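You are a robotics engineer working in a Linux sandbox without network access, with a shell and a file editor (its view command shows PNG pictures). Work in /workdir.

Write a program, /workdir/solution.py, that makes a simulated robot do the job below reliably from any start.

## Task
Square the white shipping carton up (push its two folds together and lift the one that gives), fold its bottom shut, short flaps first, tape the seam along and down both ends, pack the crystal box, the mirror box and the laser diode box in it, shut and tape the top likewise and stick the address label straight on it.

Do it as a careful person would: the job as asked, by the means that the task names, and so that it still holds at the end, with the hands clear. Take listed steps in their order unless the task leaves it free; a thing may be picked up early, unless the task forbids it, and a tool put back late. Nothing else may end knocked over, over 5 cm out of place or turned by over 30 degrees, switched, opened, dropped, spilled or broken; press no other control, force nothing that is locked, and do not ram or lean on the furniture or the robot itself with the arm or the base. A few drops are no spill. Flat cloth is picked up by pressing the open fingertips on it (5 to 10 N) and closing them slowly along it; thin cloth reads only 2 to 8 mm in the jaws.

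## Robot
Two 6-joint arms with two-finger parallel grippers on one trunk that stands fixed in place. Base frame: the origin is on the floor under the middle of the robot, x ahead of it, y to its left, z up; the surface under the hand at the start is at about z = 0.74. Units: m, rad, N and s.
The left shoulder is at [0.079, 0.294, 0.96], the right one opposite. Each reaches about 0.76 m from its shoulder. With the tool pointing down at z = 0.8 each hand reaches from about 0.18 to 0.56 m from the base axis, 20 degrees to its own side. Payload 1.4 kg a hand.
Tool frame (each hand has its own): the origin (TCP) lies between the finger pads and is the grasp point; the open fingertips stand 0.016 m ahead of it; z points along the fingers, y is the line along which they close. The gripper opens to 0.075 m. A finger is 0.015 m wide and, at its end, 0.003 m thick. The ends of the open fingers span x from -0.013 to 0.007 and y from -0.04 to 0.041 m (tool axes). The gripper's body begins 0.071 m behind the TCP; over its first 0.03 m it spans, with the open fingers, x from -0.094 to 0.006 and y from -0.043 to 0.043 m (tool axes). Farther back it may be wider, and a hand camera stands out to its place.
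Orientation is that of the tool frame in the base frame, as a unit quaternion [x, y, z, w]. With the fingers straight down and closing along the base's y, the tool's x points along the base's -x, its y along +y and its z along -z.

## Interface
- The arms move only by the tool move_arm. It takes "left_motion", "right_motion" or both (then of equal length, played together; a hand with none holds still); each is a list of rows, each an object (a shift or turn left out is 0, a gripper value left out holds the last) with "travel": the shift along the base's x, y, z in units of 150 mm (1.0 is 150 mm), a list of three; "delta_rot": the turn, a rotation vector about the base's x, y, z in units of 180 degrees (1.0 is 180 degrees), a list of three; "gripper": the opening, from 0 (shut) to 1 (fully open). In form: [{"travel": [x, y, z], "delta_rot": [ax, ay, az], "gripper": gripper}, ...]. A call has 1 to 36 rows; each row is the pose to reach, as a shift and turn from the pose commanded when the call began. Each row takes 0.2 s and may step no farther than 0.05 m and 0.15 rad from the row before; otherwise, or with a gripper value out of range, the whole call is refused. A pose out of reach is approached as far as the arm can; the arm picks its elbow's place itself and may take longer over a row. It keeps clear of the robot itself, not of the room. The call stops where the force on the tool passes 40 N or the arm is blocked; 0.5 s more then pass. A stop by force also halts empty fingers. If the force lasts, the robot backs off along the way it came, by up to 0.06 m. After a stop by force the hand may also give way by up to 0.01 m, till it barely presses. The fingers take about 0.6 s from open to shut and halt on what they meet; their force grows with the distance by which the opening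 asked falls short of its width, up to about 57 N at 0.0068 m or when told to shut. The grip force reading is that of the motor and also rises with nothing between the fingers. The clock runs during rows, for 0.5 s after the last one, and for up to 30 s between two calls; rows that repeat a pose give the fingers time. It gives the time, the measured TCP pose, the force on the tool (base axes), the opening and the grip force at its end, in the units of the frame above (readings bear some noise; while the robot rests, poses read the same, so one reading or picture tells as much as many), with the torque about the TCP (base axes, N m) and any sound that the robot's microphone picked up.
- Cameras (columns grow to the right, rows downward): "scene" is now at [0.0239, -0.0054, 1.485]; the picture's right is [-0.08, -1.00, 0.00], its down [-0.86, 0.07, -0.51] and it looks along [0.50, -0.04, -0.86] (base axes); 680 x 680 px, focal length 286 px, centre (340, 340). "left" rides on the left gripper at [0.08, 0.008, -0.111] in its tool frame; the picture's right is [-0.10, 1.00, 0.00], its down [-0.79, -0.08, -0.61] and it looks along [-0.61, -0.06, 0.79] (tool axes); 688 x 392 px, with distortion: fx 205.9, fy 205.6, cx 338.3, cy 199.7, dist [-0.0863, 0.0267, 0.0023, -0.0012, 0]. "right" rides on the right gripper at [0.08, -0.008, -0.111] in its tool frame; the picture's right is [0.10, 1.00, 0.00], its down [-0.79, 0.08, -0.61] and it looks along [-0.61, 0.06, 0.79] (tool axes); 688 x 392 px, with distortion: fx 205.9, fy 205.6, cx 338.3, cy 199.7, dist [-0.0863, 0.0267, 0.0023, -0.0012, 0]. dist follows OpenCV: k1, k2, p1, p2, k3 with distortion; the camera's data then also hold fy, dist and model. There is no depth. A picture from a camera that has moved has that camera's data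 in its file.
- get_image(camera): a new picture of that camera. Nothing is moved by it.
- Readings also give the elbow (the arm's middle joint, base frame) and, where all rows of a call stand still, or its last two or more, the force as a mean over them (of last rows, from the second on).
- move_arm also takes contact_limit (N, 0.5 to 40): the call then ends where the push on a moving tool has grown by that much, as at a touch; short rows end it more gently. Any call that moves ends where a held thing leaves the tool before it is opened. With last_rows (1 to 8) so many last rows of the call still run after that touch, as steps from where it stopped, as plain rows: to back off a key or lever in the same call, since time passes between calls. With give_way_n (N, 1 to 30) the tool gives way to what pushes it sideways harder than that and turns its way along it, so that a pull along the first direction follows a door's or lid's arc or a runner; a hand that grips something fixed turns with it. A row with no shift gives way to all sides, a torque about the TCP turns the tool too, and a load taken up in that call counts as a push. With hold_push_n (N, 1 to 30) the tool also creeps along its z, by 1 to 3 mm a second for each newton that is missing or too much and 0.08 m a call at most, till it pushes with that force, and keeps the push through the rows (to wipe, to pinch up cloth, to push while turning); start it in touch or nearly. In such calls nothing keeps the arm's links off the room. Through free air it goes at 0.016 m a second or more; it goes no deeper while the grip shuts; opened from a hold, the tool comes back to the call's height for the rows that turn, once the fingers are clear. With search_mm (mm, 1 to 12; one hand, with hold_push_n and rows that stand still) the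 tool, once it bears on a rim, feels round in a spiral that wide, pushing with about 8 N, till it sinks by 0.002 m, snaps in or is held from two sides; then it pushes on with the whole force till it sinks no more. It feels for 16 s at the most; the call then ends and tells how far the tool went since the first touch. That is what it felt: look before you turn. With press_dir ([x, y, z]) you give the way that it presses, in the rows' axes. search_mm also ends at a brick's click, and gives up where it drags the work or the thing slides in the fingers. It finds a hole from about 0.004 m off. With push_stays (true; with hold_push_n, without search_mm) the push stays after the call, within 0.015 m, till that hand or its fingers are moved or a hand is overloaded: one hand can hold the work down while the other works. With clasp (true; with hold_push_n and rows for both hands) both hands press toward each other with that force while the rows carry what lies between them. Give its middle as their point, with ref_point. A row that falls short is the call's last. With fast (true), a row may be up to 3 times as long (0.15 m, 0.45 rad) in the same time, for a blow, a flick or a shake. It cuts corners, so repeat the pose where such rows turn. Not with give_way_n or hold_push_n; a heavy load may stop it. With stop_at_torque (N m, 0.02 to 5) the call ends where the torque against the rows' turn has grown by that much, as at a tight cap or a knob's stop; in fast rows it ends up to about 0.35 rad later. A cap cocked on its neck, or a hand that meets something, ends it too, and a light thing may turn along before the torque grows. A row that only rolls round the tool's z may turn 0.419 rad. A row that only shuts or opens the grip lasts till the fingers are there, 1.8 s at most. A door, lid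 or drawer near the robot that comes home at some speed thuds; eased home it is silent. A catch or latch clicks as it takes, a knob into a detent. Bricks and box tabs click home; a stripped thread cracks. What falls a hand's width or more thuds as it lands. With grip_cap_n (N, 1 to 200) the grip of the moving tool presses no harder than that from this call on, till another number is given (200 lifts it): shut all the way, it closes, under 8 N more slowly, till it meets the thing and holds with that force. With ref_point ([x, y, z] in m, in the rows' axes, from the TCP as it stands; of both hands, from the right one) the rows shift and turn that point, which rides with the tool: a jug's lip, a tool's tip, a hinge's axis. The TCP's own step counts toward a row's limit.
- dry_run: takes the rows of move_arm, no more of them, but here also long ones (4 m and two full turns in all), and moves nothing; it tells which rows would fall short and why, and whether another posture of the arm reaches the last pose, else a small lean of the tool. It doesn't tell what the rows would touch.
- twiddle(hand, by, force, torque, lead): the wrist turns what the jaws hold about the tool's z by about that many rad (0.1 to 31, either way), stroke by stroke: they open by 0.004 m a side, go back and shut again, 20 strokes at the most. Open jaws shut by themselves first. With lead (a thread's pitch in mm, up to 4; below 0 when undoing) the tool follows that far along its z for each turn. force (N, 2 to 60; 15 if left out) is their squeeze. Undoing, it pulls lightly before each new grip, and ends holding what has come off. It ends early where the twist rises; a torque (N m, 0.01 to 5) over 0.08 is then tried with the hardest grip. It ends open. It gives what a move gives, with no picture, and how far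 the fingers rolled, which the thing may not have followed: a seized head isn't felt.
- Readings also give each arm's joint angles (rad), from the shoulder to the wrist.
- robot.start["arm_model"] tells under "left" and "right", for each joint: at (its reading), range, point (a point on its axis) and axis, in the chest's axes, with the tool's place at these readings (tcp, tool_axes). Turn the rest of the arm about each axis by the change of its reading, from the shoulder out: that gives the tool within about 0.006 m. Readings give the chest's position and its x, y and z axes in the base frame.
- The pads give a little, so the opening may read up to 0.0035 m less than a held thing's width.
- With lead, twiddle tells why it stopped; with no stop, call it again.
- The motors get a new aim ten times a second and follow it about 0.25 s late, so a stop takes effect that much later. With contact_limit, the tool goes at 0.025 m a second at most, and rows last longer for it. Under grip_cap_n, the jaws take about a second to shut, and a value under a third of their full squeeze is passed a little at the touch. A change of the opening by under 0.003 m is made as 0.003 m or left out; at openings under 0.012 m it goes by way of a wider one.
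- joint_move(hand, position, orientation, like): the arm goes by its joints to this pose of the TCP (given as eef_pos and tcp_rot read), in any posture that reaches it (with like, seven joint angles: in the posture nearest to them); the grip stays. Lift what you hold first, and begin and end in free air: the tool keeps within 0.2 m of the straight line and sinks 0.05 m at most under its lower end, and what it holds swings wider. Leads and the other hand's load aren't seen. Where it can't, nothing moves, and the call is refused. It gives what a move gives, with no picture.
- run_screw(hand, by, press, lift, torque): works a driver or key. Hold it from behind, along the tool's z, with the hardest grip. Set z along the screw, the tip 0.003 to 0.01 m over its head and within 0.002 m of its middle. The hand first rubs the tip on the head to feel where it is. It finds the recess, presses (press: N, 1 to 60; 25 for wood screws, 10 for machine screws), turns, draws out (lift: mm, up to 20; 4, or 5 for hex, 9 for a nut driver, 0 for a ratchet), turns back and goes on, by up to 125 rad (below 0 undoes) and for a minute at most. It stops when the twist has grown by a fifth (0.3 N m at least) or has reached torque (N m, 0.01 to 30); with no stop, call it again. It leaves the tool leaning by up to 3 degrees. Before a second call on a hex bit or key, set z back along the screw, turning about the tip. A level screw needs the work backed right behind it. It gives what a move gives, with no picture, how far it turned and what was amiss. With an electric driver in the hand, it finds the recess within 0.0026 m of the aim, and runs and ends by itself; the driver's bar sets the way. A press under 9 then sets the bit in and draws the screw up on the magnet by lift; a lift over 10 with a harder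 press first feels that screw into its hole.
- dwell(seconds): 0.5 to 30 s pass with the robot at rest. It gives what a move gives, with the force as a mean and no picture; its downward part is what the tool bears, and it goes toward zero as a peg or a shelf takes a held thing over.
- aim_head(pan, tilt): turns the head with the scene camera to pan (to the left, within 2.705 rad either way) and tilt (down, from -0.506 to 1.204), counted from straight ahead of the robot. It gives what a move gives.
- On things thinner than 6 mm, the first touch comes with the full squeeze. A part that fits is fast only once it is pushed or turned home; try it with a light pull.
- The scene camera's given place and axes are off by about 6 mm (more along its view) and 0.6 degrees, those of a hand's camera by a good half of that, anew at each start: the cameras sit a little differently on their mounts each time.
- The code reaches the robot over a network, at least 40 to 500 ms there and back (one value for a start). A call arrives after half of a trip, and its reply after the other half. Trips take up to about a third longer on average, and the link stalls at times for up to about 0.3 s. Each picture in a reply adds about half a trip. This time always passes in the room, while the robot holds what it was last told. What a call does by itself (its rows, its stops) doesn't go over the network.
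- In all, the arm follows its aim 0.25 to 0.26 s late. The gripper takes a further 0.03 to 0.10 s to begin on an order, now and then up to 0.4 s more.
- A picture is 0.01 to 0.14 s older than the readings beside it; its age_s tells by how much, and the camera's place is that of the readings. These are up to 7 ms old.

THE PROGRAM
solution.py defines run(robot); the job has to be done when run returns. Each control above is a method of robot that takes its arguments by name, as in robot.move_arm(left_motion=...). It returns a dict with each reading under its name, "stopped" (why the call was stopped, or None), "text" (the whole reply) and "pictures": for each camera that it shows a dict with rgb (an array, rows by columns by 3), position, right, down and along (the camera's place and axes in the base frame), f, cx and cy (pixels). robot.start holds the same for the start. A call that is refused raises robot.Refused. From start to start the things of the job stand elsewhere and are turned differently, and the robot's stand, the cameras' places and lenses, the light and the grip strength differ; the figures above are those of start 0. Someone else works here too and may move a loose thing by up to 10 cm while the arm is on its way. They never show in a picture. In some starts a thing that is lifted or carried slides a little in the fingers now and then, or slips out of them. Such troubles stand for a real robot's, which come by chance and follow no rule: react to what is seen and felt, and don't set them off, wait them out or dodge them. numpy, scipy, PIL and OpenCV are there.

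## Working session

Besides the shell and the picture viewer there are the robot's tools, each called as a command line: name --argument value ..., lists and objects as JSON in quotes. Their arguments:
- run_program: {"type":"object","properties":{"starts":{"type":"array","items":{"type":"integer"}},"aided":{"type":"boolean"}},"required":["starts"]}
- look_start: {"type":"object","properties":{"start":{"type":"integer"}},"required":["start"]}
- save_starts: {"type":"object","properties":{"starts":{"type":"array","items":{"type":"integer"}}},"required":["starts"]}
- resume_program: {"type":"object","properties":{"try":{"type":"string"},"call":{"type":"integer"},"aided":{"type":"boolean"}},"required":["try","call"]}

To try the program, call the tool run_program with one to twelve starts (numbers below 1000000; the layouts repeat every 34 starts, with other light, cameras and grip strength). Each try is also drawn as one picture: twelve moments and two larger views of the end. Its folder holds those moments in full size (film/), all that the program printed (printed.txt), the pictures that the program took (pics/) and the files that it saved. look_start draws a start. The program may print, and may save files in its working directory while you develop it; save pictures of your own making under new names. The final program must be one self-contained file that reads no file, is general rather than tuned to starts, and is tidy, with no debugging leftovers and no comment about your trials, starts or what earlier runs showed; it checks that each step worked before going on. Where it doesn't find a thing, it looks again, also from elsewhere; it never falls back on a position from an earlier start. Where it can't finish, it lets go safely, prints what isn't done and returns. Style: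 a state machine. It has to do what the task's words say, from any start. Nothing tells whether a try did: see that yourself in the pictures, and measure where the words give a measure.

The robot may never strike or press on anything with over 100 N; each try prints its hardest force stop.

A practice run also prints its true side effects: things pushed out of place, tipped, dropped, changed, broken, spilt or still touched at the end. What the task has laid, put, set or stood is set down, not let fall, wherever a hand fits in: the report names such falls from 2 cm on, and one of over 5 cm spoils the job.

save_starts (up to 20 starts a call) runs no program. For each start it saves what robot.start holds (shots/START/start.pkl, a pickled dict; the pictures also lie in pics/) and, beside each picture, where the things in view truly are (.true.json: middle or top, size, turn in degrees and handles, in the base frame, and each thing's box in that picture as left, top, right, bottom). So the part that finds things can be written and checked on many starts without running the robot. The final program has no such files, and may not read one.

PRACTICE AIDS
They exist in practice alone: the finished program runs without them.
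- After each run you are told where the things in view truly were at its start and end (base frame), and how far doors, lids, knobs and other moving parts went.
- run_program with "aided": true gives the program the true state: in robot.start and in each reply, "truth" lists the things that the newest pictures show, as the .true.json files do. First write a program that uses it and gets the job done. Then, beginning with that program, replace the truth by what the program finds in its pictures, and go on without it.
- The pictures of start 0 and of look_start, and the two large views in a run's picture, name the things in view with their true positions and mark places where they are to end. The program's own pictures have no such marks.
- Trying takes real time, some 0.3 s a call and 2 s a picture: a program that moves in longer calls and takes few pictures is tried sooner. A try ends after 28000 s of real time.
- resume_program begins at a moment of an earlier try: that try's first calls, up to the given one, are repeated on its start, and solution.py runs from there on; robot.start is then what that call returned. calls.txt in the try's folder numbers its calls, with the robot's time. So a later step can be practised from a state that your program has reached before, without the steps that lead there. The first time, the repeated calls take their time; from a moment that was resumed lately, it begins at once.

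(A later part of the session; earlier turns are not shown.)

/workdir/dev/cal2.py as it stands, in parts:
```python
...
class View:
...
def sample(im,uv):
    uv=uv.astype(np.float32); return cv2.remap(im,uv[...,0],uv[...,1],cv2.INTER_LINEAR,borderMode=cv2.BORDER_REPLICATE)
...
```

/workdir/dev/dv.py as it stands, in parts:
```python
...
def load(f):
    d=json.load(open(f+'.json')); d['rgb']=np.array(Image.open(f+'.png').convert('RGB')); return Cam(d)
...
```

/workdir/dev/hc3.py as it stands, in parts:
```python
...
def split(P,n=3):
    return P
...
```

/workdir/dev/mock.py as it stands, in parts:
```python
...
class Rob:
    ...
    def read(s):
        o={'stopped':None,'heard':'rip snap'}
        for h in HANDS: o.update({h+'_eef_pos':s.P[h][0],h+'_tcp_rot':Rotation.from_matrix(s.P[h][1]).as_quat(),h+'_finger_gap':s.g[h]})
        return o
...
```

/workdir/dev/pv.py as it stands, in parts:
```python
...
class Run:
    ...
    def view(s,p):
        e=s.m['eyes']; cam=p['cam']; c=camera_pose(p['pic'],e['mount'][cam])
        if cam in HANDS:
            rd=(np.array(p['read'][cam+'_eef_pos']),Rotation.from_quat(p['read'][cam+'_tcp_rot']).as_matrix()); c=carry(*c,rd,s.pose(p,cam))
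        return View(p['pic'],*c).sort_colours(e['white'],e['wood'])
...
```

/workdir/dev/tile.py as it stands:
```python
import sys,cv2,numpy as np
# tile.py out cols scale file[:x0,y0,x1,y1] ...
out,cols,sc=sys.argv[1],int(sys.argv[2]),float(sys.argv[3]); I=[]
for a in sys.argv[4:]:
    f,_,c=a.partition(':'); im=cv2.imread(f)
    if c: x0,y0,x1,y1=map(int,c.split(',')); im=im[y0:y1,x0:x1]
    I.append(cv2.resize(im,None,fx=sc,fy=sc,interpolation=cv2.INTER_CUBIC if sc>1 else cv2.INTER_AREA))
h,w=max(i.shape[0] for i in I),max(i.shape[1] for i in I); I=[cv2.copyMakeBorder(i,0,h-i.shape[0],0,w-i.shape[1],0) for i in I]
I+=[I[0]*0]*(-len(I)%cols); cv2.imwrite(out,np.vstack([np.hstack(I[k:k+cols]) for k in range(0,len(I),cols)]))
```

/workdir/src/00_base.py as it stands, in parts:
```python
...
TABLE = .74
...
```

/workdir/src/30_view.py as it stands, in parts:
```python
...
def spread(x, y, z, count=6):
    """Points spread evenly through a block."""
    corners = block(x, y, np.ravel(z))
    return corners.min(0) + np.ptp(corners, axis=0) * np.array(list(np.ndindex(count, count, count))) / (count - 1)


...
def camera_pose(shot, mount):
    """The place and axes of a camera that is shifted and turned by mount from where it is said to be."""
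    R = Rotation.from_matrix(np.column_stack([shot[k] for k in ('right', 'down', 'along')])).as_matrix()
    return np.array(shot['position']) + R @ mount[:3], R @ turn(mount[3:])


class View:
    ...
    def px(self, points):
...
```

```bash
cd /workdir; cat dev/lib.py | head -60; cat > /tmp/c1.py <<'E'
exec(open('/workdir/dev/lib.py').read())
import glob,pickle,json
from PIL import Image
def stats(view,name):
    spots = np.array([[x, y, TABLE] for x in np.arange(.3, .58, .01) for y in np.arange(-.45, .3, .01)])
    rgb = sample(view.rgb, view.px(spots)); r,g,b=rgb.T+1
    plat=np.median(sample(view.rgb, view.px(spread((.03,.14),.18,.893))),axis=0)+1
    wood = rgb[(b < .6 * r) & (g > .55 * r) & (g < .88 * r)]
    white = rgb[(b > .66 * r) & (b < 1.1 * r) & (g > np.median(wood[:, 1]))]
    w=np.median(white,0) if len(white) else np.ones(3); o=np.median(wood,0)
    print(name,'plat',plat.round(),'b/r %.2f g/r %.2f'%(plat[2]/plat[0],plat[1]/plat[0]),'white',len(white),w.round(),'%.2f %.2f'%(w[2]/w[0],w[1]/w[0]),'wood',len(wood),o.round(),'%.2f %.2f'%(o[2]/o[0],o[1]/o[0]))
for d in sorted(glob.glob('shots/*'),key=lambda s:int(s.split('/')[1])):
    s=pickle.load(open(d+'/start.pkl','rb'))['pictures']['scene']
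    stats(View(s,*camera_pose(s,np.zeros(6))),d)
j=json.load(open('runs/162_start206/pics/003_scene.json')); j['rgb']=np.array(Image.open('runs/162_start206/pics/003_scene.png').convert('RGB'))
v=View(j,*camera_pose(j,np.zeros(6))); stats(v,'206'); print(v.rgb[340,450],v.rgb[280,390],v.rgb[260,400],v.rgb[380,380])
E
python3 /tmp/c1.py
```

```text
import glob,sys,pickle
exec(''.join(open(f).read() for f in sorted(glob.glob('/workdir/src/[0-5]*.py'))))
log=lambda *a:None
def views(run,cam='scene'):
    d=sorted(glob.glob(f'/workdir/runs/{run}'))[-1]; M=pickle.load(open(d+'/memo.pkl','rb'))[-1]; E=M['eyes']
    for i,p in enumerate(pickle.load(open(d+'/pics.pkl','rb'))):
        if p['cam']!=cam or p['who'].startswith('survey') or '<survey' in p['who']: continue
        P,R=camera_pose(p['pic'],E['mount'][cam])
        if cam!='scene':
            rd=np.array(p['read'][cam+'_eef_pos']),Rotation.from_quat(p['read'][cam+'_tcp_rot']).as_matrix(); e=M['arms']['error'][cam]
            a,b=tool_pose(cam,joints(cam,*rd)+e[:6]); p['tool']=(a+e[6:],b); P,R=carry(P,R,rd,p['tool'])
        yield i,View(p['pic'],P,R).sort_colours(E['white'],E['wood']),p
import json,re
def run_view(run,name):
    """a scene picture of a run, from its pics folder"""
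    d=sorted(glob.glob(f'/workdir/runs/{run}'))[-1]; E=pickle.load(open(d+'/memo.pkl','rb'))[-1]['eyes']
    shot=json.load(open(f'{d}/pics/{name}.json')); shot['rgb']=cv2.imread(f'{d}/pics/{name}.png')[...,::-1]
    return View(shot,*camera_pose(shot,E['mount'][name.split('_')[1]])).sort_colours(E['white'],E['wood'])
def job_of(run,k=1):
    d=sorted(glob.glob(f'/workdir/runs/{run}'))[-1]; return pickle.load(open(d+'/memo.pkl','rb'))[k]['job']
import os
def pic_after(run,call):
    """the name of the first picture taken after a call"""
    d=sorted(glob.glob(f'/workdir/runs/{run}'))[-1]
    calls=[int(l.split()[0]) for l in open(d+'/calls.txt') if 'get_image' in l]
    pics=sorted({f[:-4] for f in os.listdir(d+'/pics') if f.endswith('.png')},key=lambda f:int(f.split('_')[0]))[-len(calls):]
    return next((p for c,p in zip(calls,pics) if c>call),None)
def hand_view(run,name):
    """a hand picture of a run; the tool's reading is worked out from the camera's stated place"""
    d=sorted(glob.glob(f'/workdir/runs/{run}'))[-1]; M=pickle.load(open(d+'/memo.pkl','rb'))[-1]; E=M['eyes']; cam=name.split('_')[1]
    shot=json.load(open(f'{d}/pics/{name}.json')); shot['rgb']=cv2.imread(f'{d}/pics/{name}.png')[...,::-1]
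    s=SIDE[cam]; pc=np.array([.08,.008*s,-.111]); Rc=Rotation.from_matrix(np.column_stack([[-.1*s,1,0],[-.79,-.08*s,-.61],[-.61,-.06*s,.79]])).as_matrix()
    P0,R0=camera_pose(shot,np.zeros(6)); Rt=R0@Rc.T; rd=(P0-Rt@pc,Rt); e=M['arms']['error'][cam]
    a,b=tool_pose(cam,joints(cam,*rd)+e[:6])
    return View(shot,*carry(*camera_pose(shot,E['mount'][cam]),rd,(a+e[6:],b))).sort_colours(E['white'],E['wood'])
def draw(v,parts,f,col,im,s=1):
    for part in parts: cv2.polylines(im,[cv2.convexHull((v.px(f(part.corners))*s).astype(np.int32))],True,col,1)
shots/0 plat [77. 71. 61.] b/r 0.80 g/r 0.93 white 737 [253. 239. 200.] 0.79 0.95 wood 971 [166. 122.  68.] 0.41 0.73
shots/1 plat [55. 49. 42.] b/r 0.76 g/r 0.90 white 559 [191. 173. 143.] 0.75 0.91 wood 1026 [116.  81.  44.] 0.38 0.70
shots/2 plat [81. 75. 66.] b/r 0.81 g/r 0.92 white 818 [224. 205. 169.] 0.76 0.91 wood 646 [169. 123.  71.] 0.42 0.73
shots/3 plat [60. 58. 52.] b/r 0.87 g/r 0.97 white 570 [206. 199. 172.] 0.84 0.97 wood 1166 [115.  86.  50.] 0.43 0.75
shots/4 plat [58. 53. 46.] b/r 0.79 g/r 0.92 white 478 [199. 186. 155.] 0.78 0.94 wood 1029 [131.  95.  53.] 0.40 0.72
shots/5 plat [68. 65. 56.] b/r 0.82 g/r 0.95 white 779 [223. 214. 180.] 0.81 0.96 wood 815 [149. 111.  62.] 0.42 0.74
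shots/6 plat [85. 78. 69.] b/r 0.81 g/r 0.92 white 579 [254. 245. 215.] 0.85 0.96 wood 1096 [167. 121.  70.] 0.42 0.72
shots/7 plat [58. 55. 48.] b/r 0.82 g/r 0.94 white 818 [203. 193. 160.] 0.79 0.95 wood 1029 [119.  87.  48.] 0.41 0.73
shots/8 plat [70. 64. 54.] b/r 0.78 g/r 0.91 white 741 [237. 218. 184.] 0.78 0.92 wood 1021 [143. 102.  59.] 0.41 0.71
shots/9 plat [84. 74. 61.] b/r 0.72 g/r 0.88 white 754 [250. 230. 183.] 0.73 0.92 wood 637 [160. 114.  62.] 0.39 0.71
shots/10 plat [65. 59. 51.] b/r 0.78 g/r 0.91 white 619 [218. 198. 166.] 0.76 0.91 wood 1027 [144. 102.  59.] 0.41 0.71
shots/11 plat [63. 60. 52.] b/r 0.82 g/r 0.94 white 614 [206. 193. 162.] 0.79 0.94 wood 1110 [137. 100.  56.] 0.41 0.73
shots/12 plat [71. 67. 58.] b/r 0.83 g/r 0.95 white 697 [231. 225. 188.] 0.81 0.97 wood 901 [156. 118.  67.] 0.43 0.76
shots/13 plat [65. 61. 52.] b/r 0.80 g/r 0.93 white 497 [207. 192. 160.] 0.77 0.93 wood 1141 [145. 106.  60.] 0.41 0.73
shots/14 plat [63. 57. 48.] b/r 0.76 g/r 0.91 white 674 [215. 195. 160.] 0.74 0.90 wood 981 [136.  96.  52.] 0.38 0.70
shots/15 plat [89. 81. 70.] b/r 0.79 g/r 0.92 white 758 [254. 246. 206.] 0.81 0.97 wood 811 [175. 126.  70.] 0.40 0.72
shots/16 plat [64. 62. 56.] b/r 0.89 g/r 0.97 white 464 [210. 204. 178.] 0.85 0.97 wood 940 [133. 102.  61.] 0.46 0.76
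shots/17 plat [78. 73. 60.] b/r 0.77 g/r 0.93 white 565 [221. 206. 165.] 0.74 0.93 wood 1068 [174. 130.  72.] 0.41 0.75
shots/18 plat [66. 63. 62.] b/r 0.94 g/r 0.96 white 407 [218. 208. 193.] 0.89 0.95 wood 1064 [147. 110.  71.] 0.48 0.75
shots/19 plat [68. 62. 55.] b/r 0.80 g/r 0.91 white 851 [227. 207. 175.] 0.77 0.91 wood 1032 [152. 108.  62.] 0.41 0.71
shots/20 plat [84. 74. 64.] b/r 0.76 g/r 0.88 white 797 [253. 236. 198.] 0.78 0.93 wood 937 [166. 114.  64.] 0.39 0.68
shots/21 plat [70. 63. 52.] b/r 0.75 g/r 0.91 white 851 [221. 201. 161.] 0.73 0.91 wood 721 [144. 102.  56.] 0.39 0.71
shots/22 plat [68. 68. 65.] b/r 0.95 g/r 1.00 white 742 [230. 234. 216.] 0.94 1.02 wood 882 [142. 112.  70.] 0.49 0.79
shots/23 plat [70. 66. 59.] b/r 0.84 g/r 0.95 white 646 [205. 192. 162.] 0.79 0.94 wood 973 [153. 113.  65.] 0.43 0.74
shots/24 plat [78. 78. 74.] b/r 0.94 g/r 1.00 white 654 [224. 219. 199.] 0.89 0.98 wood 964 [174. 137.  85.] 0.49 0.79
shots/25 plat [71. 68. 61.] b/r 0.86 g/r 0.96 white 541 [227. 219. 192.] 0.85 0.96 wood 1173 [135. 100.  59.] 0.43 0.74
shots/26 plat [61. 55. 50.] b/r 0.82 g/r 0.91 white 849 [205. 187. 159.] 0.78 0.91 wood 723 [125.  89.  51.] 0.41 0.71
shots/27 plat [56. 50. 42.] b/r 0.76 g/r 0.89 white 572 [196. 178. 149.] 0.76 0.91 wood 1085 [117.  82.  45.] 0.39 0.70
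shots/28 plat [62. 57. 51.] b/r 0.82 g/r 0.92 white 463 [199. 183. 157.] 0.79 0.92 wood 1242 [117.  84.  49.] 0.42 0.72
shots/29 plat [82. 76. 68.] b/r 0.83 g/r 0.93 white 624 [253. 246. 217.] 0.86 0.97 wood 1049 [168. 122.  71.] 0.42 0.73
shots/30 plat [62. 55. 47.] b/r 0.76 g/r 0.90 white 726 [214. 195. 159.] 0.74 0.91 wood 929 [126.  90.  50.] 0.39 0.71
shots/31 plat [69. 65. 55.] b/r 0.80 g/r 0.94 white 812 [224. 209. 173.] 0.77 0.93 wood 742 [148. 109.  60.] 0.41 0.74
shots/32 plat [59. 56. 50.] b/r 0.85 g/r 0.95 white 641 [208. 200. 173.] 0.83 0.96 wood 949 [139. 104.  61.] 0.44 0.75
shots/33 plat [67. 64. 57.] b/r 0.86 g/r 0.96 white 633 [184. 173. 145.] 0.79 0.94 wood 897 [130.  96.  55.] 0.42 0.74
206 plat [73. 57. 44.] b/r 0.60 g/r 0.78 white 17 [237. 207. 171.] 0.72 0.87 wood 1813 [161. 104.  55.] 0.34 0.64
[200. 156. 114.] [235. 185. 141.] [165. 100.  50.] [162. 101.  51.]
```

```bash
cd /workdir; cat src/50_hands.py src/60_job.py src/69_machine.py
```

```text
# ---------------------------------------------------------------- handling

HOME = {'left': (np.array([.24, .31, 1.]), ori(0, 5)), 'right': (np.array([.22, -.48, 1.]), ori(-45, 5))}
LOOKOUTS = {hand: [(np.array([x, s * y - .1, z]), ori(s * yaw, pitch, s * roll)) for x, y, z, yaw, pitch, roll in (
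    (.33, .3, .89, -45, 10, 0), (.35, .19, .9, -88, 45, 0), (.4, .12, .89, -40, 35, 60), (.33, .06, .92, 0, 5, 0),
    (.4, .12, .89, -40, 35, -70))] for hand, s in SIDE.items()}
SEARCH_POSES = {hand: [(np.array([x, s * y, .98]), ori(s * yaw, 0)) for x, y, yaw in poses] for hand, s, poses in (
    ('left', 1, ((.3, .25, 0), (.3, .15, -45))), ('right', -1, ((.3, .4, 0), (.2, .5, 70))))}


def raised(way, height, grip=None):
    return way[0] + height * Z, way[1], grip


def backed(way, distance, grip=None):
    return way[0] - distance * way[1][:, 2], way[1], grip


def leaning(hand, point, lean):
    """The turn that tips a hanging tool away from the hand's shoulder."""
    return rot(np.cross(point - shoulder(hand), Z), lean)


def moved(way, old, new):
    """The waypoint that stands to the new frame as this one does to the old."""
    return (new(old.local(way[0])), new.R @ old.R.T @ way[1], *way[2:])


class Handling:
    """What the states of the job have in common: looking for things, taking them up and setting them down."""

    def __init__(self, robot):
        self.robot, self.arms = robot, Arms(robot)
        self.eyes, self.way_back = Eyes(robot, self.arms), {h: None for h in HANDS}

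    def home(self, *hands):
        hands = hands or HANDS
        self.arms.move(.045, .14, by_joints=True, hold=1, **{h: [HOME[h]] for h in hands})
        self.arms.resync(*hands)

    def search(self, what, find, hand):
        """Looks for a thing with the scene camera, and then with the hand out of its way and with the hand's own."""
        found = find(self.eyes.look())
        for way in SEARCH_POSES[hand]:
            if found is None:
                self.arms.move(by_joints=True, hold=1, **{hand: [way]})
                found = find(self.eyes.look()) or find(self.eyes.look(hand))
                self.home(hand)
        if found is None:
            raise Failed(f'the {what} is not to be seen')
        return found

    def take(self, hand, what, parts, frame, grasp, width, squeeze, hover=.085):
        """Grips a thing from above, after a last look at it from there. Gives its frame and the grasp."""
        arms = self.arms
        arms.move(by_joints=True, **{hand: [raised(grasp, hover + .05, OPEN)]})
        arms.move(hold=1, **{hand: [raised(grasp, hover)]})
        seen = refine(self.eyes.look(hand), parts, frame)
        if seen is None:
            raise Failed(f'the {what} is no longer where it was')
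        grasp = moved(grasp, frame, seen)
        arms.move(.014, hold=1, **{hand: [raised(grasp, .04, min(width + .03, OPEN)), grasp]})
        if arms.miss(hand) > .016:
            raise Failed(f'something is in the way to the {what}')
        arms.fingers(hand, 0., squeeze)
        self.way_back[hand] = [raised(grasp, .12), raised(grasp, .03), grasp]
        self.check_hold(hand, what, width)
        arms.carrying = True
        return seen, grasp

    def check_hold(self, hand, what, width):
        if not .55 * width < self.arms.gap(hand) < width + .006:
            raise Failed(f'the {what} is not in the fingers')

    def let_go(self, hand, width, rise=.1):
        self.way_back[hand], self.arms.carrying = None, False
        self.arms.fingers(hand, min(width + .022, OPEN), 200)
        self.arms.shift(.025, **{hand: [.04 * Z, rise * Z]})

    def holds(self, hand):
        return self.way_back[hand] is not None and self.arms.gap(hand) > .008

    def ease_off(self, hand):
        """Takes the load off a hand and draws it back and up, out of whatever it touches."""
        arms = self.arms
        if np.linalg.norm(arms.pose(hand)[0] - HOME[hand][0]) < .02:
            return
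        arms.shift(.01, **{hand: [0 * Z]})
        if not self.holds(hand):
            self.way_back[hand] = None
            arms.fingers(hand, min(arms.gap(hand) + .012, OPEN), 200)
        back = .03 * Z - .04 * arms.pose(hand)[1][:, 2]
        arms.shift(.015, **{hand: [back * [0, 0, 1] if self.holds(hand) else back, back + .04 * Z]})

    def put_back(self, hand, after_stop=True):
        if self.holds(hand):
            self.arms.move(.025, .09, hold=1, **{hand: self.way_back[hand][:-1]})
            if after_stop:
                self.arms.resync(hand, within=.015)
            self.arms.move(.008, hold=1, **{hand: self.way_back[hand][-1:]})
            self.let_go(hand, self.arms.gap(hand))
        self.way_back[hand] = None
        self.arms.carrying = any(self.way_back.values())


# ---------------------------------------------------------------- the job

BOX_SQUEEZE = 13.
HANDLE_WIDTH, HANDLE_GRASP = .022, np.array([.006, .002, .025])
GUN_WEIGHT, GUN_MIDDLE = 3.5, np.array([.13, .01, .03])
BESIDE = .16
MOST_ENTRIES, MOST_FAILURES = 16, 10
ROLLER, ROLLER_RADIUS = np.array([.2345, -.0325, .029]), .0125
SHUT_FINGERS = np.array([[x, side * np.interp(-z, (-.016, .02, .055), (.003, .0095, .027)), z] for side in (1, -1)
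                         for z in np.arange(.016, -.04, -.004) for x in (.006, .9 * z - .024)])
HOLD_Y, ROLLING_FORCE = .075, 5.5
LEFT_TIP = np.array([0, OPEN / 2, .016])
RIM = {'bottom': .175, 'top': .103}
STANDS = {'bottom': (.005, .015), 'packing': (-.015, .035), 'top': (.02, -.035)}
BOX_DEPTH, FLOOR = .016, .008
LABEL_SHIFT = .028
# For each box: where along it the fingers take it, and (x, y, pitch, slant) of the fingertips halfway down and on the floor.
PACKING = {'crystal box': (-.023, (.025, 0, 0, 18), (.04, .007, 0, 18)),
           'mirror box': (.007, (0, -.03, 14, 4), (-.004, -.059, 28, 0)),
           'laser diode box': (-.013, (-.005, -.002, 4, 5), (-.018, -.005, 6, 0))}


def on_fold(tube, opening, x, inward, above):
    """A point near the fold that rises as the lying tube opens."""
    return tube(x, -LONG - .15 * cos(opening) + inward, .15 * sin(opening) + above)


def on_top(tube, opening, inward):
    """The left fingertip of the open right hand on the lying tube's top."""
    R = tube.R @ rot(X, np.interp(opening, (90, 110), (22, 6))) @ ori(0, 8)
    return at(on_fold(tube, opening, -.01, inward, .005), R, OPEN, LEFT_TIP)


def on_flap(outward, angle, r, off=0.):
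    """The point r from the hinge of the flap on that side, bent in by the angle, and off its outer face."""
    return outward * (abs(outward) @ [WIDE - .0015, LONG, 0] - r * sin(angle) + off * cos(angle)) + Z * (r * cos(angle) + off * sin(angle))


def over(rim, hand, point, tilt, grip=0., lean=0.):
    """The fingertips at a point of the carton, with the hand tilted toward its own end of the seam."""
    return at(rim(point), rim.R @ rot(Y, -lean) @ ori(-90 * SIDE[hand], tilt), grip, [.003, 0, .016])


def on_long_flap(rim, hand, angle, y, off=0.):
    """The shut fingertips on a long flap: the left on the near one, the right on the far one."""
    return over(rim, hand, on_flap(-SIDE[hand] * X, angle, .057, off + .004) + y * Y, 45)


def flap_force(outward, angle):
    """The force that bends a flap, with a little more downward than it takes."""
    dip = max(angle, 35) + 8 * cos(angle)
    return abs(outward) @ [4.5, 3.2, 0] * np.interp(angle, (0, 25), (.3, 1)) * (-cos(dip) * outward - sin(dip) * Z)


def poke(rim, hand, angle, off=0., force=0.):
    """One fingertip on the short flap at the hand's end. It meets the upright flap at a low angle, at which its pad grips."""
    s, tilt, lean = SIDE[hand], np.interp(angle, (0, 20, 97), (28, 16, 15)), np.interp(angle, (0, 20, 97), (12, 16, 12))
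    R = rim.R @ rot(Y, -lean) @ ori(-s * 90, tilt, -90 * s)
    tip = TIP + .022 * np.sign(R[:, 1] @ rim.R[:, 1] * s) * Y
    way = at(rim(on_flap(s * Y, angle, .056, off + .001) - .004 * X), R, .044, tip)
    return pushing(hand, way, force * rim.R @ [0, -s * cos(angle + 6), -sin(angle + 6)], tip)


def prop(rim, hand, off=0., force=0.):
    """The shut fingertips against the end wall at the hand's end."""
    s = SIDE[hand]
    way = at(rim(0, s * (LONG + off + .002), -.016 + max(off - .01, 0)), rim.R @ ori(-80 * s, 64, -90 * s), 0.)
    return pushing(hand, way, -s * force * rim.R[:, 1])


def peg(rim, hand, outward, off=0., depth=.028):
    """The shut fingers hanging beside a wall, near the corner where they turn the carton to the left."""
    along = np.cross(Z, outward)
    point = rim((outward + along) * [WIDE, LONG, 0] - .022 * along - depth * Z)
    lean = np.interp(np.linalg.norm((point - shoulder(hand))[:2]), (.4, .56), (4, 34))
    R = leaning(hand, point, lean) @ ori(rim.yaw + heading(outward) - 90 * SIDE[hand])
    fingers = (SHUT_FINGERS - TIP) @ R.T @ rim.R
    return at(point + rim.R @ outward * (off - (fingers[fingers[:, 2] < depth] @ outward).min()), R, 0.)


    # ------------------------------------------------------------ the machine

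    def recover(self):
        """Eases off, puts back what is still held and withdraws, so that a state can begin anew."""
        for hand in reversed(HANDS):
            for step in (self.ease_off, self.put_back, self.home):
                try:
                    step(hand)
                except (Failed, self.robot.Refused) as trouble:
                    print(f'{step.__name__}: {trouble}')

    def run(self):
        checks = {self.square_up: self.check_square, self.stand_up: self.check_standing, self.tape: self.check_tape,
                  self.tip_over: self.check_tipped, self.pack: self.check_packing, self.stick_label: self.check_label}
        state, entries, failures = self.survey, {}, {}
        while state:
            key = state.__name__, self.end, self.strips, len(self.boxes)
            entries[key] = entries.get(key, 0) + 1
            if entries[key] > MOST_ENTRIES or failures.get(key, 0) > MOST_FAILURES:
                return print(f'Not done: {key[0]} ({self.end}) and all that follows it.')
            try:
                state = state()
            except (Failed, self.robot.Refused) as trouble:
                print(f'{key[0]}: {trouble}')
                failures[key] = failures.get(key, 0) + 1
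                self.recover()
                state = checks.get(state, state)
        print('The job is at its end.')


def run(robot):
    Job(robot).run()
```

```bash
cd /workdir; python3 dev/tile.py /tmp/t.png 2 1 runs/162_start206/pics/000_left.png runs/162_start206/pics/000_right.png runs/162_start207/pics/000_left.png runs/162_start207/pics/000_right.png; cat src/62_setup.py
```

```text
def clasp(middle, hand, roll, off, force):
    """The pads' ends on an end wall, steep enough to grip, as the carton is rolled about its middle."""
    R, s, (slant, spin, corner) = middle.R @ rot(Y, roll), SIDE[hand], {'left': (50, 0, -.008), 'right': (67, 180, .007)}[hand]
    way = at(middle.p + R @ [-.04, s * (LONG + off), .004], R @ rot(Y, -slant) @ ori(-90 * s, 72, spin), .05, [corner, 0, .016])
    return pushing(hand, way, -s * force * R[:, 1])


def stands_at(thing, place, within):
    return thing.off(place) < within and abs(wrap(thing.yaw - place.yaw)) < within * 300


def in_carton(carton, x, y, z, pitch, slant):
    """The left fingertips in the open carton, with the hand lengthwise in it."""
    return at(carton(x, y, z), carton.R @ rot(Y, -slant) @ ori(-90, pitch))


class Job(Handling):
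    """The states of the job. Each looks, acts, checks its work and names the state that comes next."""

    def __init__(self, robot):
        super().__init__(robot)
        self.spot = Frame(.41, -.105, 0)
        self.carton = self.gun = self.gun_home = self.gun_place = self.held = self.label = self.table_end = None
        self.boxes, self.end, self.strips, self.opening = {}, 'bottom', 0, 90.

    # ------------------------------------------------------------ getting ready

    def survey(self):
        self.robot.aim_head(pan=-.2, tilt=1.1)
        self.home()
        self.eyes.true_scene()
        flat = self.search('flat carton', find_flat, 'right')
        self.gun_home = self.find_gun()
        self.label = self.search('address label', find_label, 'left')
        self.boxes, self.table_end = {name: self.find_box(name) for name in BOXES}, table_end(self.eyes.look())
        things = [(FLAT[0], flat), (GUN[1], self.gun), (FEEDER[0], self.label)]
        things += [(box.parts[0], box) for box in self.boxes.values()]
        for hand in HANDS:
            self.eyes.true_hand(hand, LOOKOUTS[hand], [Part(f(part.corners), part.inside, part.outside) for part, f in things])
            self.home(hand)
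        if self.search('flat carton', find_flat, 'right').off(flat) > .004:
            raise Failed('the carton was moved while the hands were trued on it')
        self.spot = self.short_of_feeder(self.spot, (FLAT_HALF[0] + .012, .06))
        return self.make_room

    def find_box(self, name):
        return self.search(name, lambda view: find_box(view, name, self.gun), 'left')

    def box_grasp(self, name, pitch, alongs, solids=()):
        """A grasp across a box's width, at one of these distances behind its middle, with the left hand tipped along it by about pitch.

        Gives the grasp and how far it keeps the hand from the things around.
        """
        box = self.boxes[name] = self.find_box(name)
        length, width, height = box.size
        ways = [(box.R @ rot(Z, angle), along, *lean) for lean in sorted(np.ndindex(5, 5), key=lambda k: np.hypot(k[0] - 2, 1.5 * (k[1] - 2)))
                for along in np.clip(alongs, .015 - length / 2, length / 2 - .015) for angle in range(0, 360, 90 if length == width else 180)]
        grasps = [at(box(0, 0, height - BOX_DEPTH) - along * R[:, 0], R @ rot(X, 7 * (side - 2)) @ ori(0, pitch + 9 * (ahead - 2)))
                  for R, along, side, ahead in ways]
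        solids = [*solids, (self.label, FEEDER_SHAPE)] + [(other, other.corners) for other in self.boxes.values() if other is not box]
        solids += [(self.table_end, ROOM_WALL)] if self.table_end.local(box.p)[0] < 0 else []
        path = self.arms.easiest('left', [[g, raised(g, .06)] for g in grasps], solids)
        return path[0], clearance(path, solids)

    def take_box(self, name, grasp):
        return self.take('left', name, self.boxes[name].parts, self.boxes[name], grasp, BOXES[name][1][1], BOX_SQUEEZE)

    def in_the_way(self, points):
        """Which of the points lie where the carton or the left hand will be."""
        x, y, _ = self.spot.local(points).T
        return y < np.select([x < .02, x < .15], [.225, .172], .1)

    def short_of_feeder(self, frame, half, sweep=0.):
        """The frame, drawn toward the robot till a rectangle of these half sizes clears a feeder behind it, also while it turns by sweep."""
        feeder = np.concatenate([self.label(np.linspace(part.corners, part.corners[:, None], 12).reshape(-1, 3)) for part in FEEDER])
        for back in np.arange(0, .1, .002):
            places = [Frame(frame.p[0] - back, frame.p[1], frame.yaw + angle, frame.p[2]) for angle in np.linspace(0, sweep, 19)]
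            if not any((abs(place.local(feeder)[:, :2]) < half).all(1).any() for place in places):
                return places[0]
        return frame

    def make_room(self):
        """Sets aside, one by one, the boxes that stand where the carton will be worked on."""
        name = next((n for n, box in self.boxes.items() if self.in_the_way(box(box.corners)).any()), None)
        if name is None:
            return self.clear_gun
        self.set_aside(name)
        return self.make_room

    def set_aside(self, name, solids=()):
        """Moves a box to a free place within easy reach."""
        grasp, _ = self.box_grasp(name, 8, (0, .03, -.03), solids)
        box, corners, width = self.boxes[name], self.boxes[name].corners, BOXES[name][1][1]
        free, askew = free_table(self.eyes.look(), [box(corners)]), box.yaw - heading(grasp[1][:, 1]) + 90
        outline = np.r_[corners, box.local(grasp[0] + np.outer([-1, 1], grasp[1][:, 1]) * (width / 2 + .012))]

        def worth(place):
            room, stretch = free(place(outline)).min(), abs(np.linalg.norm((place.p - shoulder('left'))[:2]) - .33)
            return room > .008, min(room, .04) - .05 * stretch - max(stretch - .1, 0) / 2

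        points = self.spot(np.array([[x, y, 0] for x in np.arange(-.17, .26, .01) for y in np.arange(.13, .52, .01)]))
        places = [Frame(*p[:2], askew + heading(p - shoulder('left')) + angle) for p in points[free(points) > .03] for angle in (0, -25, 25)]
        target = max((f for f in places if not self.in_the_way(f(corners) - [.008, .008, 0]).any()), key=worth, default=None)
        if target is None or not worth(target)[0]:
            raise Failed(f'there is no free place for the {name}')
        box, grasp = self.take_box(name, grasp)
        down, lift = moved(grasp, box, target), .055 if clearance(
            [(box.p + t * (target.p - box.p) + .07 * Z, grasp[1]) for t in np.linspace(0, 1, 6)], [(self.label, FEEDER_SHAPE)]) > .03 else .095
        self.arms.move(.025, left=[raised(grasp, lift)])
        self.arms.move(.025, by_joints=True, left=[raised(down, lift)])
        self.arms.move(.012, hold=1, left=[raised(down, -.002)])
        self.let_go('left', width)
        self.home('left')
        self.boxes[name] = self.find_box(name)

    def find_gun(self):
        """Finds the tape gun, and lays it on its plate if it has fallen otherwise."""
        for _ in range(4):
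            self.gun, parts = self.search('tape gun', find_gun, 'right')
            if parts is GUN:
                return self.gun
            if parts is OVERTURNED_GUN:
                self.turn_gun_over()
            else:
                self.topple_gun(parts)
        raise Failed('the tape gun stays on its wrong side')

    def drag_gun(self, parts):
        """Presses the fingertips on the gun's head and draws that to the gun's place, or out from the robot's side."""
        head = np.append(parts[1].corners[:, :2].mean(0), parts[1].corners[:, 2].max())
        end = self.gun(head) - .06 * Y if self.gun.p[0] < BESIDE else self.gun_place(head * Z)
        arms, points = self.arms, np.linspace(self.gun(head), end, 5)
        path = arms.easiest('right', [[raised(at(points[0], R), .07, 0.)] + [at(point, R) for point in points] for R in (
            ori(heading(points[0] - shoulder('right')) + yaw, pitch) for pitch in (15, 25, 35, 42, 55) for yaw in (0, 45, 90))], self.solids())
        arms.move(by_joints=True, right=path[:1])
        arms.move(.015, right=[raised(path[1], .01), pushing('right', path[1], -5 * Z)])
        arms.move(.012, hold=1, right=[pushing('right', way, 2.5 * unit(points[-1] - points[0]) - 5 * Z) for way in path[2:]])
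        arms.shift(.02, right=[.02 * Z, .08 * Z])

    def solids(self, flaps=.05):
        return [(self.carton, block(WIDE, LONG, (0, RIM[self.end] + flaps)))] if self.carton else []

    def gun_places(self, angles, *movable):
        """Places for the gun beside the carton, each with how well its roll, its handle and its nose are on bare table."""
        free = free_table(self.eyes.look(), [self.gun(GUN_SHAPE), self.gun(GUN_SHAPE * [1, -1, 1]), *movable])
        places = [Frame(*self.spot(x, y)[:2], self.spot.yaw + angle) for angle in angles
                  for y in (-.36, -.35, -.37, -.34, -.33, -.32) for x in (-.01, .01, -.03, .03, .05, -.05)]
        return [(f, np.minimum(free(f([[.13, .029, 0], [0, 0, 0], [.25, 0, 0]])) / [.065, .03, .04], 1.)) for f in places]

    def gun_path(self, parts, paths):
        """The easiest of these paths with the gun, each from a grasp upward and on. Where there is none, the gun is dragged nearer."""
        if self.gun_place and not any(self.arms.margin('right', path) > -.02 and clearance(path[:2], self.solids()) > 0 for path in paths):
            self.drag_gun(parts)
            raise Failed('the tape gun had to be dragged within reach')
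        return self.arms.easiest('right', paths, self.solids())

    def topple_gun(self, parts):
        """Grips the handle of the gun that stands on its roll and twists it past its balance, toward its plate if the arm can."""
        arms, gun, handle = self.arms, self.gun, parts[0].corners.mean(0) + .004 * Z

        def tipped(side, angle, R):
            pivot, twist = gun(0, side * .029), rot(gun.R[:, 0], -side * angle)
            return pivot + twist @ (gun(handle) - pivot), twist @ R

        holds = [(side, ori(gun.yaw + angle, pitch)) for side in (-1, 1) for pitch in (0, 15, -15, 30, -30) for angle in (0, 180)]
        path = self.gun_path(parts, [[tipped(side, 0, R), raised(tipped(side, 0, R), .08), tipped(side, 25, R), tipped(side, 50, R)] for side, R in holds])
        seen, _ = self.take('right', 'tape gun', parts, gun, path[0], .034, 20)
        self.way_back['right'], arms.carrying = None, False
        arms.move(.01, .07, right=[moved(way, gun, seen) for way in path[2:]])
        arms.fingers('right', .06, 200)
        self.ease_off('right')
        self.home('right')

    def turn_gun_over(self):
        """Lifts the fallen gun's handle in a light grip till the gun hangs from it, and lays it down on its other side."""
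        arms, gun = self.arms, self.gun
        places = sorted(self.gun_places((-110, -130, -90, -150, -70, -170)), key=lambda place: -place[1].min())
        grasps = [(gun(-.02, 0, .027), ori(gun.yaw + angle, pitch)) for pitch in (0, 15, -15, 28, -28) for angle in (0, 180)]
        grasp = self.gun_path(OVERTURNED_GUN, [[g, raised(g, .08)] for g in grasps])[0]
        facing = -np.sign(grasp[1][:, 1] @ gun.R[:, 1])
        path = arms.easiest('right', [[(f(.25 - .27 * sin(a), 0, z + .27 * cos(a)), ori(f.yaw + 90 * (1 - facing), facing * pitch))
                                       for a, z, pitch in ((35, .1, 20), (20, .06, 35), (20, .022, 35), (40, .022, 30), (60, .025, 25), (75, .027, 20), (90, .028, 15))]
                                      for f, room in places if room.min() > .9 * places[0][1].min()])
        _, grasp = self.take('right', 'tape gun', OVERTURNED_GUN, gun, grasp, HANDLE_WIDTH, 7)
        arms.move(.015, right=[raised(grasp, .08)])
        arms.move(.015, .08, by_joints=True, hold=2, right=path[:1])
        self.way_back['right'] = path[3:]
        arms.move(.012, .06, hold=1, right=path[1:])
        self.let_go('right', HANDLE_WIDTH)
        self.home('right')

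    def gun_way(self, target):
        """The places over which the gun gets to a target. To or from the robot's side it is turned back there, where its nose has room."""
        far = (self.gun.p[0] < BESIDE) != (target.p[0] < BESIDE)
        return [Frame(0, -.54, end.yaw) for end in (self.gun, target) if far] + [target]

    def take_gun(self, target, backward=False):
        """Grips the gun's handle, to lay it at the target later, with the hand camera toward its tail or, for taping, its head."""
        gun = self.find_gun()
        holds = [(0, 180, -28), (0, 180, -20)] if backward else product((0, 8, -8), (0, 180), (15, 8, 0, -8, 24, -14))
        grasps = [(gun(HANDLE_GRASP), gun.R @ rot(X, tilt) @ ori(angle, pitch)) for tilt, angle, pitch in holds]
        grasp = self.gun_path(GUN, [[g, raised(g, .08)] + [moved(g, gun, f) for f in self.gun_way(target)] for g in grasps])[0]
        self.gun, grasp = self.take('right', 'tape gun', GUN, gun, grasp, HANDLE_WIDTH, 200)
        R = grasp[1].T @ self.gun.R
        self.held = -R @ HANDLE_GRASP, R
        return grasp

    def lay_gun(self, target):
        """Carries the gun to another place on the table."""
        arms, grasp = self.arms, self.take_gun(target)
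        arms.move(.015, right=[self.bearing_gun(raised(grasp, .045))])
        for place in self.gun_way(target):
            down = moved(grasp, self.gun, place)
            arms.move(.02, .09, by_joints=True, right=[self.bearing_gun(raised(down, .045))])
            self.check_hold('right', 'tape gun', HANDLE_WIDTH)
            self.way_back['right'] = [raised(down, .045), down]
        arms.move(.008, hold=1, right=[down])
        self.let_go('right', HANDLE_WIDTH)
        self.home('right')

    def park_gun(self):
        for _ in range(3):
            if stands_at(self.find_gun(), self.gun_place, .04):
                return
            self.lay_gun(self.gun_place)
        raise Failed('the tape gun does not lie where it was put')

    def clear_gun(self):
        """Picks a place clear of the carton, where the hand can take the gun the way it is held for taping, and lays the gun there.

        A gun that lies back beside the robot is in nobody's way, and is only brought forward once it is needed;
        it is returned with its handle a little farther out, where the hand has room.
        """
        if self.find_gun().p[0] < BESIDE:
            handle = self.gun.p - np.clip(self.gun.p[1] + .515, 0, .04) * Y
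            self.gun_home, self.gun_place = Frame(*handle[:2], heading(self.gun(.25, 0) - handle)), Frame(.275, -.465, -130)
        else:
            places = self.gun_places((-110, -120, -100, -130), self.search('flat carton', find_flat, 'right')(FLAT[0].corners))
            self.gun_place = max(places, key=lambda place: place[1][:2].min())[0]
            self.park_gun()
        return self.slide_flat

    def slide_flat(self):
        """Slides the flat carton under two fingertips to the spot, square to it."""
        arms, flat = self.arms, self.search('flat carton', find_flat, 'right')
        target = Frame(*self.spot(.005, .008 - FLAT_SHIFT)[:2], self.spot.yaw)
< truncated lines 247-253 >
...     def strokes(hand, angle, bias):
            s, across = SIDE[hand], rot(Z, self.spot.yaw + bias - angle / 2) @ Y
            across *= min(.15, (FLAT_HALF / (abs(across @ flat.R)[:2] + 1e-6)).min() - .025)
            tips = [flat.p + t * (target.p - flat.p) + rot(Z, t * angle) @ across * s + .006 * Z for t in np.linspace(0, 1, 6)]
            return [[raised(at(tips[0], R), .08, 0.)] + [at(tip, R) for tip in tips]
                    for R in (ori(-yaw * s, pitch) for yaw in (35, 55, 75, 90) for pitch in (10, 17, 25, 35, 45))]

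        plan = max(((share * angle, bias) for share in (1, .6) for bias in (22, 10, 0, -10)),
                   key=lambda plan: min(.02, *(max(arms.margin(h, path) for path in strokes(h, *plan)) for h in HANDS)))
        paths = {h: arms.easiest(h, strokes(h, *plan)) for h in HANDS}
        arms.move(by_joints=True, **{h: path[:1] for h, path in paths.items()})
        arms.move(.025, **{h: [raised(path[1], .02)] for h, path in paths.items()})
        arms.move(.008, **{h: [pushing(h, path[1], -4 * Z)] for h, path in paths.items()})
        arms.track(9., 2, .01, **{h: [(p + arms.pose(h)[0] - path[1][0], R) for p, R, _ in path[1:]] for h, path in paths.items()})
        arms.shift(.02, left=[.02 * Z, .08 * Z], right=[.02 * Z, .08 * Z])
        self.home()
        return self.slide_flat

    # ------------------------------------------------------------ setting the carton up

    def find_tube(self, or_flat=False):
        def find(view):
            tube = find_tube(view, self.spot, self.end == 'top')
            flat = find_flat(view) if or_flat and not tube else None
            return (Frame(*flat(0, FLAT_SHIFT)[:2], flat.yaw), 0) if flat else tube

        return self.search('lying carton', find, 'right')

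    def find_carton(self, flaps):
        """The standing carton's frame at the height of its upper hinges."""
        loose = flaps.endswith('up') and self.end == 'bottom'
        self.carton, self.opening = self.search('carton', lambda view: find_carton(view, self.carton, RIM[self.end], flaps, loose), 'right')
        return self.carton.raised(RIM[self.end])

    def follow_carton(self, flaps):
        """The standing carton's frame after the hands, which now hide much of it, may have pushed it along its seam."""
        view, parts = self.eyes.look(), standing_parts(RIM[self.end], flaps)
        pose, share = max((fit([(view, parts, lambda v: Frame(*v))], [*self.carton(0, y)[:2], self.carton.yaw], [.006, .015, 2], (8, 6, 4, 2.5))
                           for y in (0, .02)), key=lambda fitted: fitted[1])
        log('    follow', np.round(pose, 3), share)
        if share > .15:
            self.carton = Frame(*pose)
        return self.carton.raised(RIM[self.end])

    def stand(self, stage):
        return Frame(*self.spot(*STANDS[stage])[:2], self.spot.yaw)

    def carton_at(self, stage, flaps, within=.025):
        """Finds the standing carton, and brings it onto its stand with square corners if it is not so."""
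        stand = self.stand(stage)
        for attempt in range(4):
            rim = self.find_carton(flaps)
            if stands_at(rim, stand, within * (1 + attempt / 2)) and 84 - attempt < self.opening < 96 + attempt:
                return rim
            (self.shove_carton if flaps == 'shut' else self.draw_carton)(rim, stand.raised(RIM[self.end]))
            self.home()
            self.carton = stand
        raise Failed('the carton does not come to its stand')

    def draw_carton(self, rim, target):
        """Pinches both long flaps and draws the carton along by them; a loose one is drawn past square, since it springs back."""
        apart, opening = np.clip(.03 + .0015 * (rim.yaw - target.yaw), .03, .085), 93 if self.end == 'bottom' else 90

        def pinches(frame, opening, x, z, pitch, grip):
            return {h: [(frame(x - s * WIDE * sin(opening), s * (WIDE * cos(opening) + apart), z), frame.R @ ori(0, pitch, 90 * s) @ rot(Y, -25), grip)]
                    for h, s in SIDE.items()}

        arms = self.arms
        arms.move(by_joints=True, **pinches(rim, self.opening, -.008, .12, 18, .06))
        arms.move(.015, **pinches(rim, self.opening, -.005, .06, 11, .06))
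        arms.move(hold=1, **pinches(rim, self.opening, -.005, .06, 11, .02))
        arms.move(hold=4, squeeze=20, **pinches(rim, self.opening, -.005, .06, 11, 0.))
        arms.move(.006, .04, hold=2, **pinches(target, opening, -.002, .06, 11, 0.))
        arms.move(hold=3, squeeze=200, **pinches(target, opening, -.002, .06, 11, .05))
        arms.move(.02, **pinches(target, opening, -.008, .12, 18, .05))

    def shove_carton(self, rim, target):
        """Slides the shut carton along between both hands."""
        def clasps(frame, *steps):
            return {h: [clasp(frame.raised(z), h, *step) for z, *step in steps] for h in HANDS}

        self.arms.move(by_joints=True, **clasps(rim, (.03, 20, .03, 0)))
        self.arms.move(.015, **clasps(rim, (-.03, 0, .018, 0), (-.03, 0, .005, 0)))
        for frame in (rim, target):
            self.arms.move(.006, .04, hold=1, **clasps(frame, (-.03, 0, 0, 7)))
        self.arms.move(.012, **clasps(target, (-.03, 0, .018, 0), (.03, 20, .03, 0)))

    def square_up(self):
        """Pushes the folds together and lifts the right one, which gives; then swings one finger over the tube's top."""
        arms, (tube, start) = self.arms, self.find_tube(or_flat=True)

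        def stop(z, force=0., tilt=34):
            way = at(tube(-.015, LONG - .004, z), tube.R @ rot(X, -tilt) @ ori(0, 30), 0.)
            return pushing('left', way, tube.R @ [0, -force, -1])

        def lift(opening, inward, above, x=-.035, tilt=0, swing=-90):
            R = tube.R @ rot(Z, swing) @ rot(X, tilt) @ ori(0, np.interp(opening, (20, 60), (12, 0)))
            return at(on_fold(tube, opening, x, inward, above), R, OPEN, [.007, -OPEN / 2, .016])

        tube = Frame(*tube(0, .012)[:2], tube.yaw)
        arms.move(by_joints=True, left=[stop(.1)], right=[lift(start, -.03, .12)])
        arms.move(.018, left=[stop(.015)], right=[lift(start, -.027, .015)])
        arms.move(.006, hold=1, left=[stop(-.004)], right=[lift(start, -.027, -.003 - start * .0003)])
        if arms.miss('right') > .018:
            raise Failed('something is in the way beside the fold')
        floor = arms.pose('left')[0][2] - stop(0)[0][2] + .001
        for most, rise, tilt in ((17, 12, 34), (17, 12, 46), (19, 20, 50)):
            arms.move(.006, left=[stop(floor, 0, tilt)], right=[lift(start, .018, -.002 - start * .0003)])
            for force, opening in () if start else ((6, rise), (most, rise), (7, rise + 6)):
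                arms.move(.01, hold=1, left=[stop(floor, .85 * force, tilt)], right=[pushing('right', lift(opening, 0, -.003), force * tube.R[:, 1])])
            arms.move(.008, left=[stop(floor, 2)], right=[lift(max(start, 35), .018, -.009), lift(max(start, 50), .015, -.012)])
            if (arms.goal['right'][0] - arms.pose('right')[0]) @ tube.R[:, 1] < .035:
                break
        else:
            arms.move(.01, left=[stop(floor)], right=[lift(start, .01, 0), lift(start, -.02, 0)])
            raise Failed('the fold did not give')
        arms.move(.008, left=[stop(floor, 1)], right=[lift(a, .015, -.002 - a * .0002) for a in (70, 85)])
        arms.move(.015, .1, right=[lift(85, .015, -.016, -.015, 27)] + [lift(87, .015, -.016, -.015, 27, a) for a in (-60, -30, 0)])
        self.press_top(tube, 88, .07)
        arms.shift(.02, left=[[0, .015, .035], [-.02, .1, .15]])
        self.overfold(tube, .07)
        return self.check_square

    def press_top(self, tube, opening, inward):
        self.arms.move(.005, hold=1, right=[pushing('right', on_top(tube, opening, inward), tube.R @ [0, 2, -8], LEFT_TIP)])

    def overfold(self, tube, inward):
        """Drags the tube's top past square, since it springs back."""
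        arms = self.arms
        arms.move(.008, hold=5, right=[pushing('right', on_top(tube, a, inward), tube.R @ [0, 3, -8], LEFT_TIP) for a in (100, 110, 120, 130, 136)])
        arms.rest(8)
        arms.move(.01, right=[raised(on_top(tube, a, inward), z) for a, z in ((130, .004), (120, .008), (110, .012), (102, .03))])
        arms.shift(right=[tube.R @ [-.03, -.1, .04]])
        self.home()

    def check_square(self):
        if is_flat(self.eyes.look(), self.spot):
            return self.slide_flat
        tube, opening = self.find_tube()
        if not 55 < opening < 88:
            return self.square_up if opening < 70 else self.stand_up
        self.arms.move(by_joints=True, right=[raised(on_top(tube, opening, .05), .06, OPEN)])
        self.arms.move(.015, right=[raised(on_top(tube, opening, .05), .005)])
        self.press_top(tube, opening, .05)
        self.overfold(tube, .05)
        return self.check_square

    def stand_up(self):
        """Pinches the upper long flap on the near side and draws the lying carton up onto its far end."""
        arms, (tube, opening) = self.arms, self.find_tube()
        rim, place = RIM[self.end], self.stand('bottom' if self.end == 'bottom' else 'packing')
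        hinge, pivot = tube(-WALL, -.15 * cos(opening), 2 * WIDE - .002), Frame(*tube(tube.local(place.p) * X)[:2], tube.yaw)
        lifts = [(pivot, -.06, max(.055, .2 - rim), 40), (pivot, -.02, .115, 15), (pivot, .045, .088, 14), (place, .066, .06, 12), (place, .066, .12, 22)]

        def path(lean):
            hold = lambda yaw, pitch: ori(yaw, pitch, -90) @ rot(Y, lean)
            return [(hinge + tube.R @ shift, hold(tube.yaw, 60), .06) for shift in ([-.11, -.06, .11], [-.105, 0, .03], [-.06, 0, .005], [-.045, 0, .026])] + [
                (frame(x, 0, rim + z), hold(frame.yaw, pitch)) for frame, x, z, pitch in lifts]

        ways = arms.easiest('right', [path(lean) for lean in (-20, -30, -10)])
        arms.move(by_joints=True, right=ways[:1])
        arms.move(.02, right=ways[1:3])
        arms.move(.008, hold=3, squeeze=200, right=[(*ways[3][:2], 0.)])
        arms.move(.015, .06, right=ways[4:6])
        arms.move(.01, .06, right=ways[6:7])
        arms.move(.006, .06, right=ways[7:8])
        arms.fingers('right', .04)
        arms.move(.02, right=ways[8:])
        self.home('right')
        self.carton = place
        return self.check_standing

    def check_standing(self):
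        view = self.eyes.look()
        if self.end == 'bottom' and is_flat(view, self.spot):
            return self.slide_flat
        if find_tube(view, self.spot, self.end == 'top'):
            return self.check_square if self.end == 'bottom' else self.stand_up
        return self.fold_short_flaps if self.end == 'bottom' else self.pack

    def bend(self, **paths):
        self.arms.move(.008, hold=2, **paths)
        if self.arms.miss(*paths) > .03:
            raise Failed('a flap does not go down')

    def fold_short_flaps(self):
        """Bends each short flap past level, since it springs back, while the other hand props the carton."""
        arms, rim = self.arms, self.carton_at(self.end, 'up')
        strokes = ((6, 1.8), (14, 3.8), (28, 4.4), (45, 4.4), (62, 4.4), (80, 4.4), (97, 4.4))
        for hand, other in OTHER.items():
            arms.move(by_joints=True, **{hand: [backed(poke(rim, hand, 0, .012), .04, .044)], other: [prop(rim, other, .05)]})
            arms.move(.015, **{hand: [poke(rim, hand, 0, .004)], other: [prop(rim, other, .002)]})
            for angle, force in strokes:
                paths = {hand: [poke(rim, hand, angle, 0, force)], other: [prop(rim, other, 0, force * max(cos(angle + 6), 0))]}
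                arms.move(.006, .06, hold=2 * (angle == 97), **paths)
            if arms.miss(hand) > .015 or arms.push(hand, TIP)[2] > -1.8:
                raise Failed('a short flap does not go down')
            arms.move(.015, **{hand: [raised(poke(rim, hand, 85), .01), raised(poke(rim, hand, 55), .045), poke(rim, hand, 20, .06)],
                               other: [prop(rim, other, .002), prop(rim, other, .01), prop(rim, other, .05)]})
        self.home()
        return self.fold_long_flaps

    def fold_long_flaps(self):
        """The right hand holds the short flaps down while the far long one is bent in, and that one while the near one is."""
        arms, rim = self.arms, self.carton_at(self.end, 'long ones up', .03)

        def keel(y, z):
            return at(rim(-.03, y, z), rim.R @ ori(96, 47, 180), 0., [-.0535, 0, -.0275])

        def pinch(side, angle, grip=0., y=.088, off=0.):
            return over(rim, 'left', on_flap(side * X, angle, .056, off) + y * Y, 65 if side > 0 else 86, grip, side * angle)

        def take(side):
            arms.move(left=[pinch(side, 0, .05, .15)])
            arms.track(left=[pinch(side, 0, .05, .12), pinch(side, 0, .05)], again=1)
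            arms.fingers('left', 0., 20)
            arms.track(left=[pinch(side, a) for a in (12, 24, 36, 48)])

        def tip(hand, angle, off=0.):
            return on_long_flap(rim, hand, angle, .035 * SIDE[hand], off)

        via = [(rim(-.02, -.14, .12), rim.R @ ori(70, 40), 0.), (rim(-.03, -.09, .125), rim.R @ ori(80, 47, 90))]
        arms.move(by_joints=True, left=[over(rim, 'left', (0, .11, .09), 35)], right=via[:1])
        arms.move(right=[via[1], keel(-.05, .1)])
        arms.track(left=[over(rim, 'left', (0, .07, z), 35) for z in (.04, .01, -.01)],
                   right=[keel(-.03, z) for z in (.08, .06, .04, .02)])
        arms.track(right=[keel(-.02, .005), keel(0, .003), keel(0, -.003)])
        arms.move(left=[over(rim, 'left', (0, .1, .05), 35), over(rim, 'left', (0, .15, .06), 50)])
        rim = self.follow_carton('long ones up')
        take(1)
        arms.move(.008, left=[pushing('left', pinch(1, 54), -2.5 * Z)])
        arms.shift(.02, right=[rim.R @ [-.005, -.025, .045], rim.R @ [.005, -.06, .105]])
        arms.move(right=via[::-1] + [tip('right', 55, .04)])
        self.bend(left=[pushing('left', pinch(1, a), -3 * Z) for a in (66, 76)])
        arms.move(.01, right=[tip('right', 76, .008), pushing('right', tip('right', 76), -4.5 * Z)])
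        arms.move(hold=3, left=[pinch(1, 74, .028, off=.007)])
        arms.move(.012, left=[pinch(1, 74, .028, .14, .008)])
        self.bend(right=[pushing('right', tip('right', a), -force * Z) for a, force in ((84, 6), (90, 9))])
        arms.move(left=[pinch(1, 35, .05, .16)])
        take(-1)
        arms.track(left=[pinch(-1, a) for a in (60, 72, 72, 56, 40)])
        arms.fingers('left', .04)
        arms.move(.015, left=[pinch(-1, 38, .04, .14)])
        arms.move(left=[over(rim, 'left', (-.05, .14, .08), 55), tip('left', 30, .015)])
        self.bend(left=[pushing('left', tip('left', a), rim.R @ flap_force(-X, a) * min(a / 40 - .8, 1)) for a in (45, 60, 75, 93)])
        arms.move(.02, **{h: [tip(h, 72), tip(h, 42, .015), over(rim, h, (-.02 * s, .13 * s, .085), 45, lean=15)] for h, s in SIDE.items()})
        self.home()
        return self.tape
```

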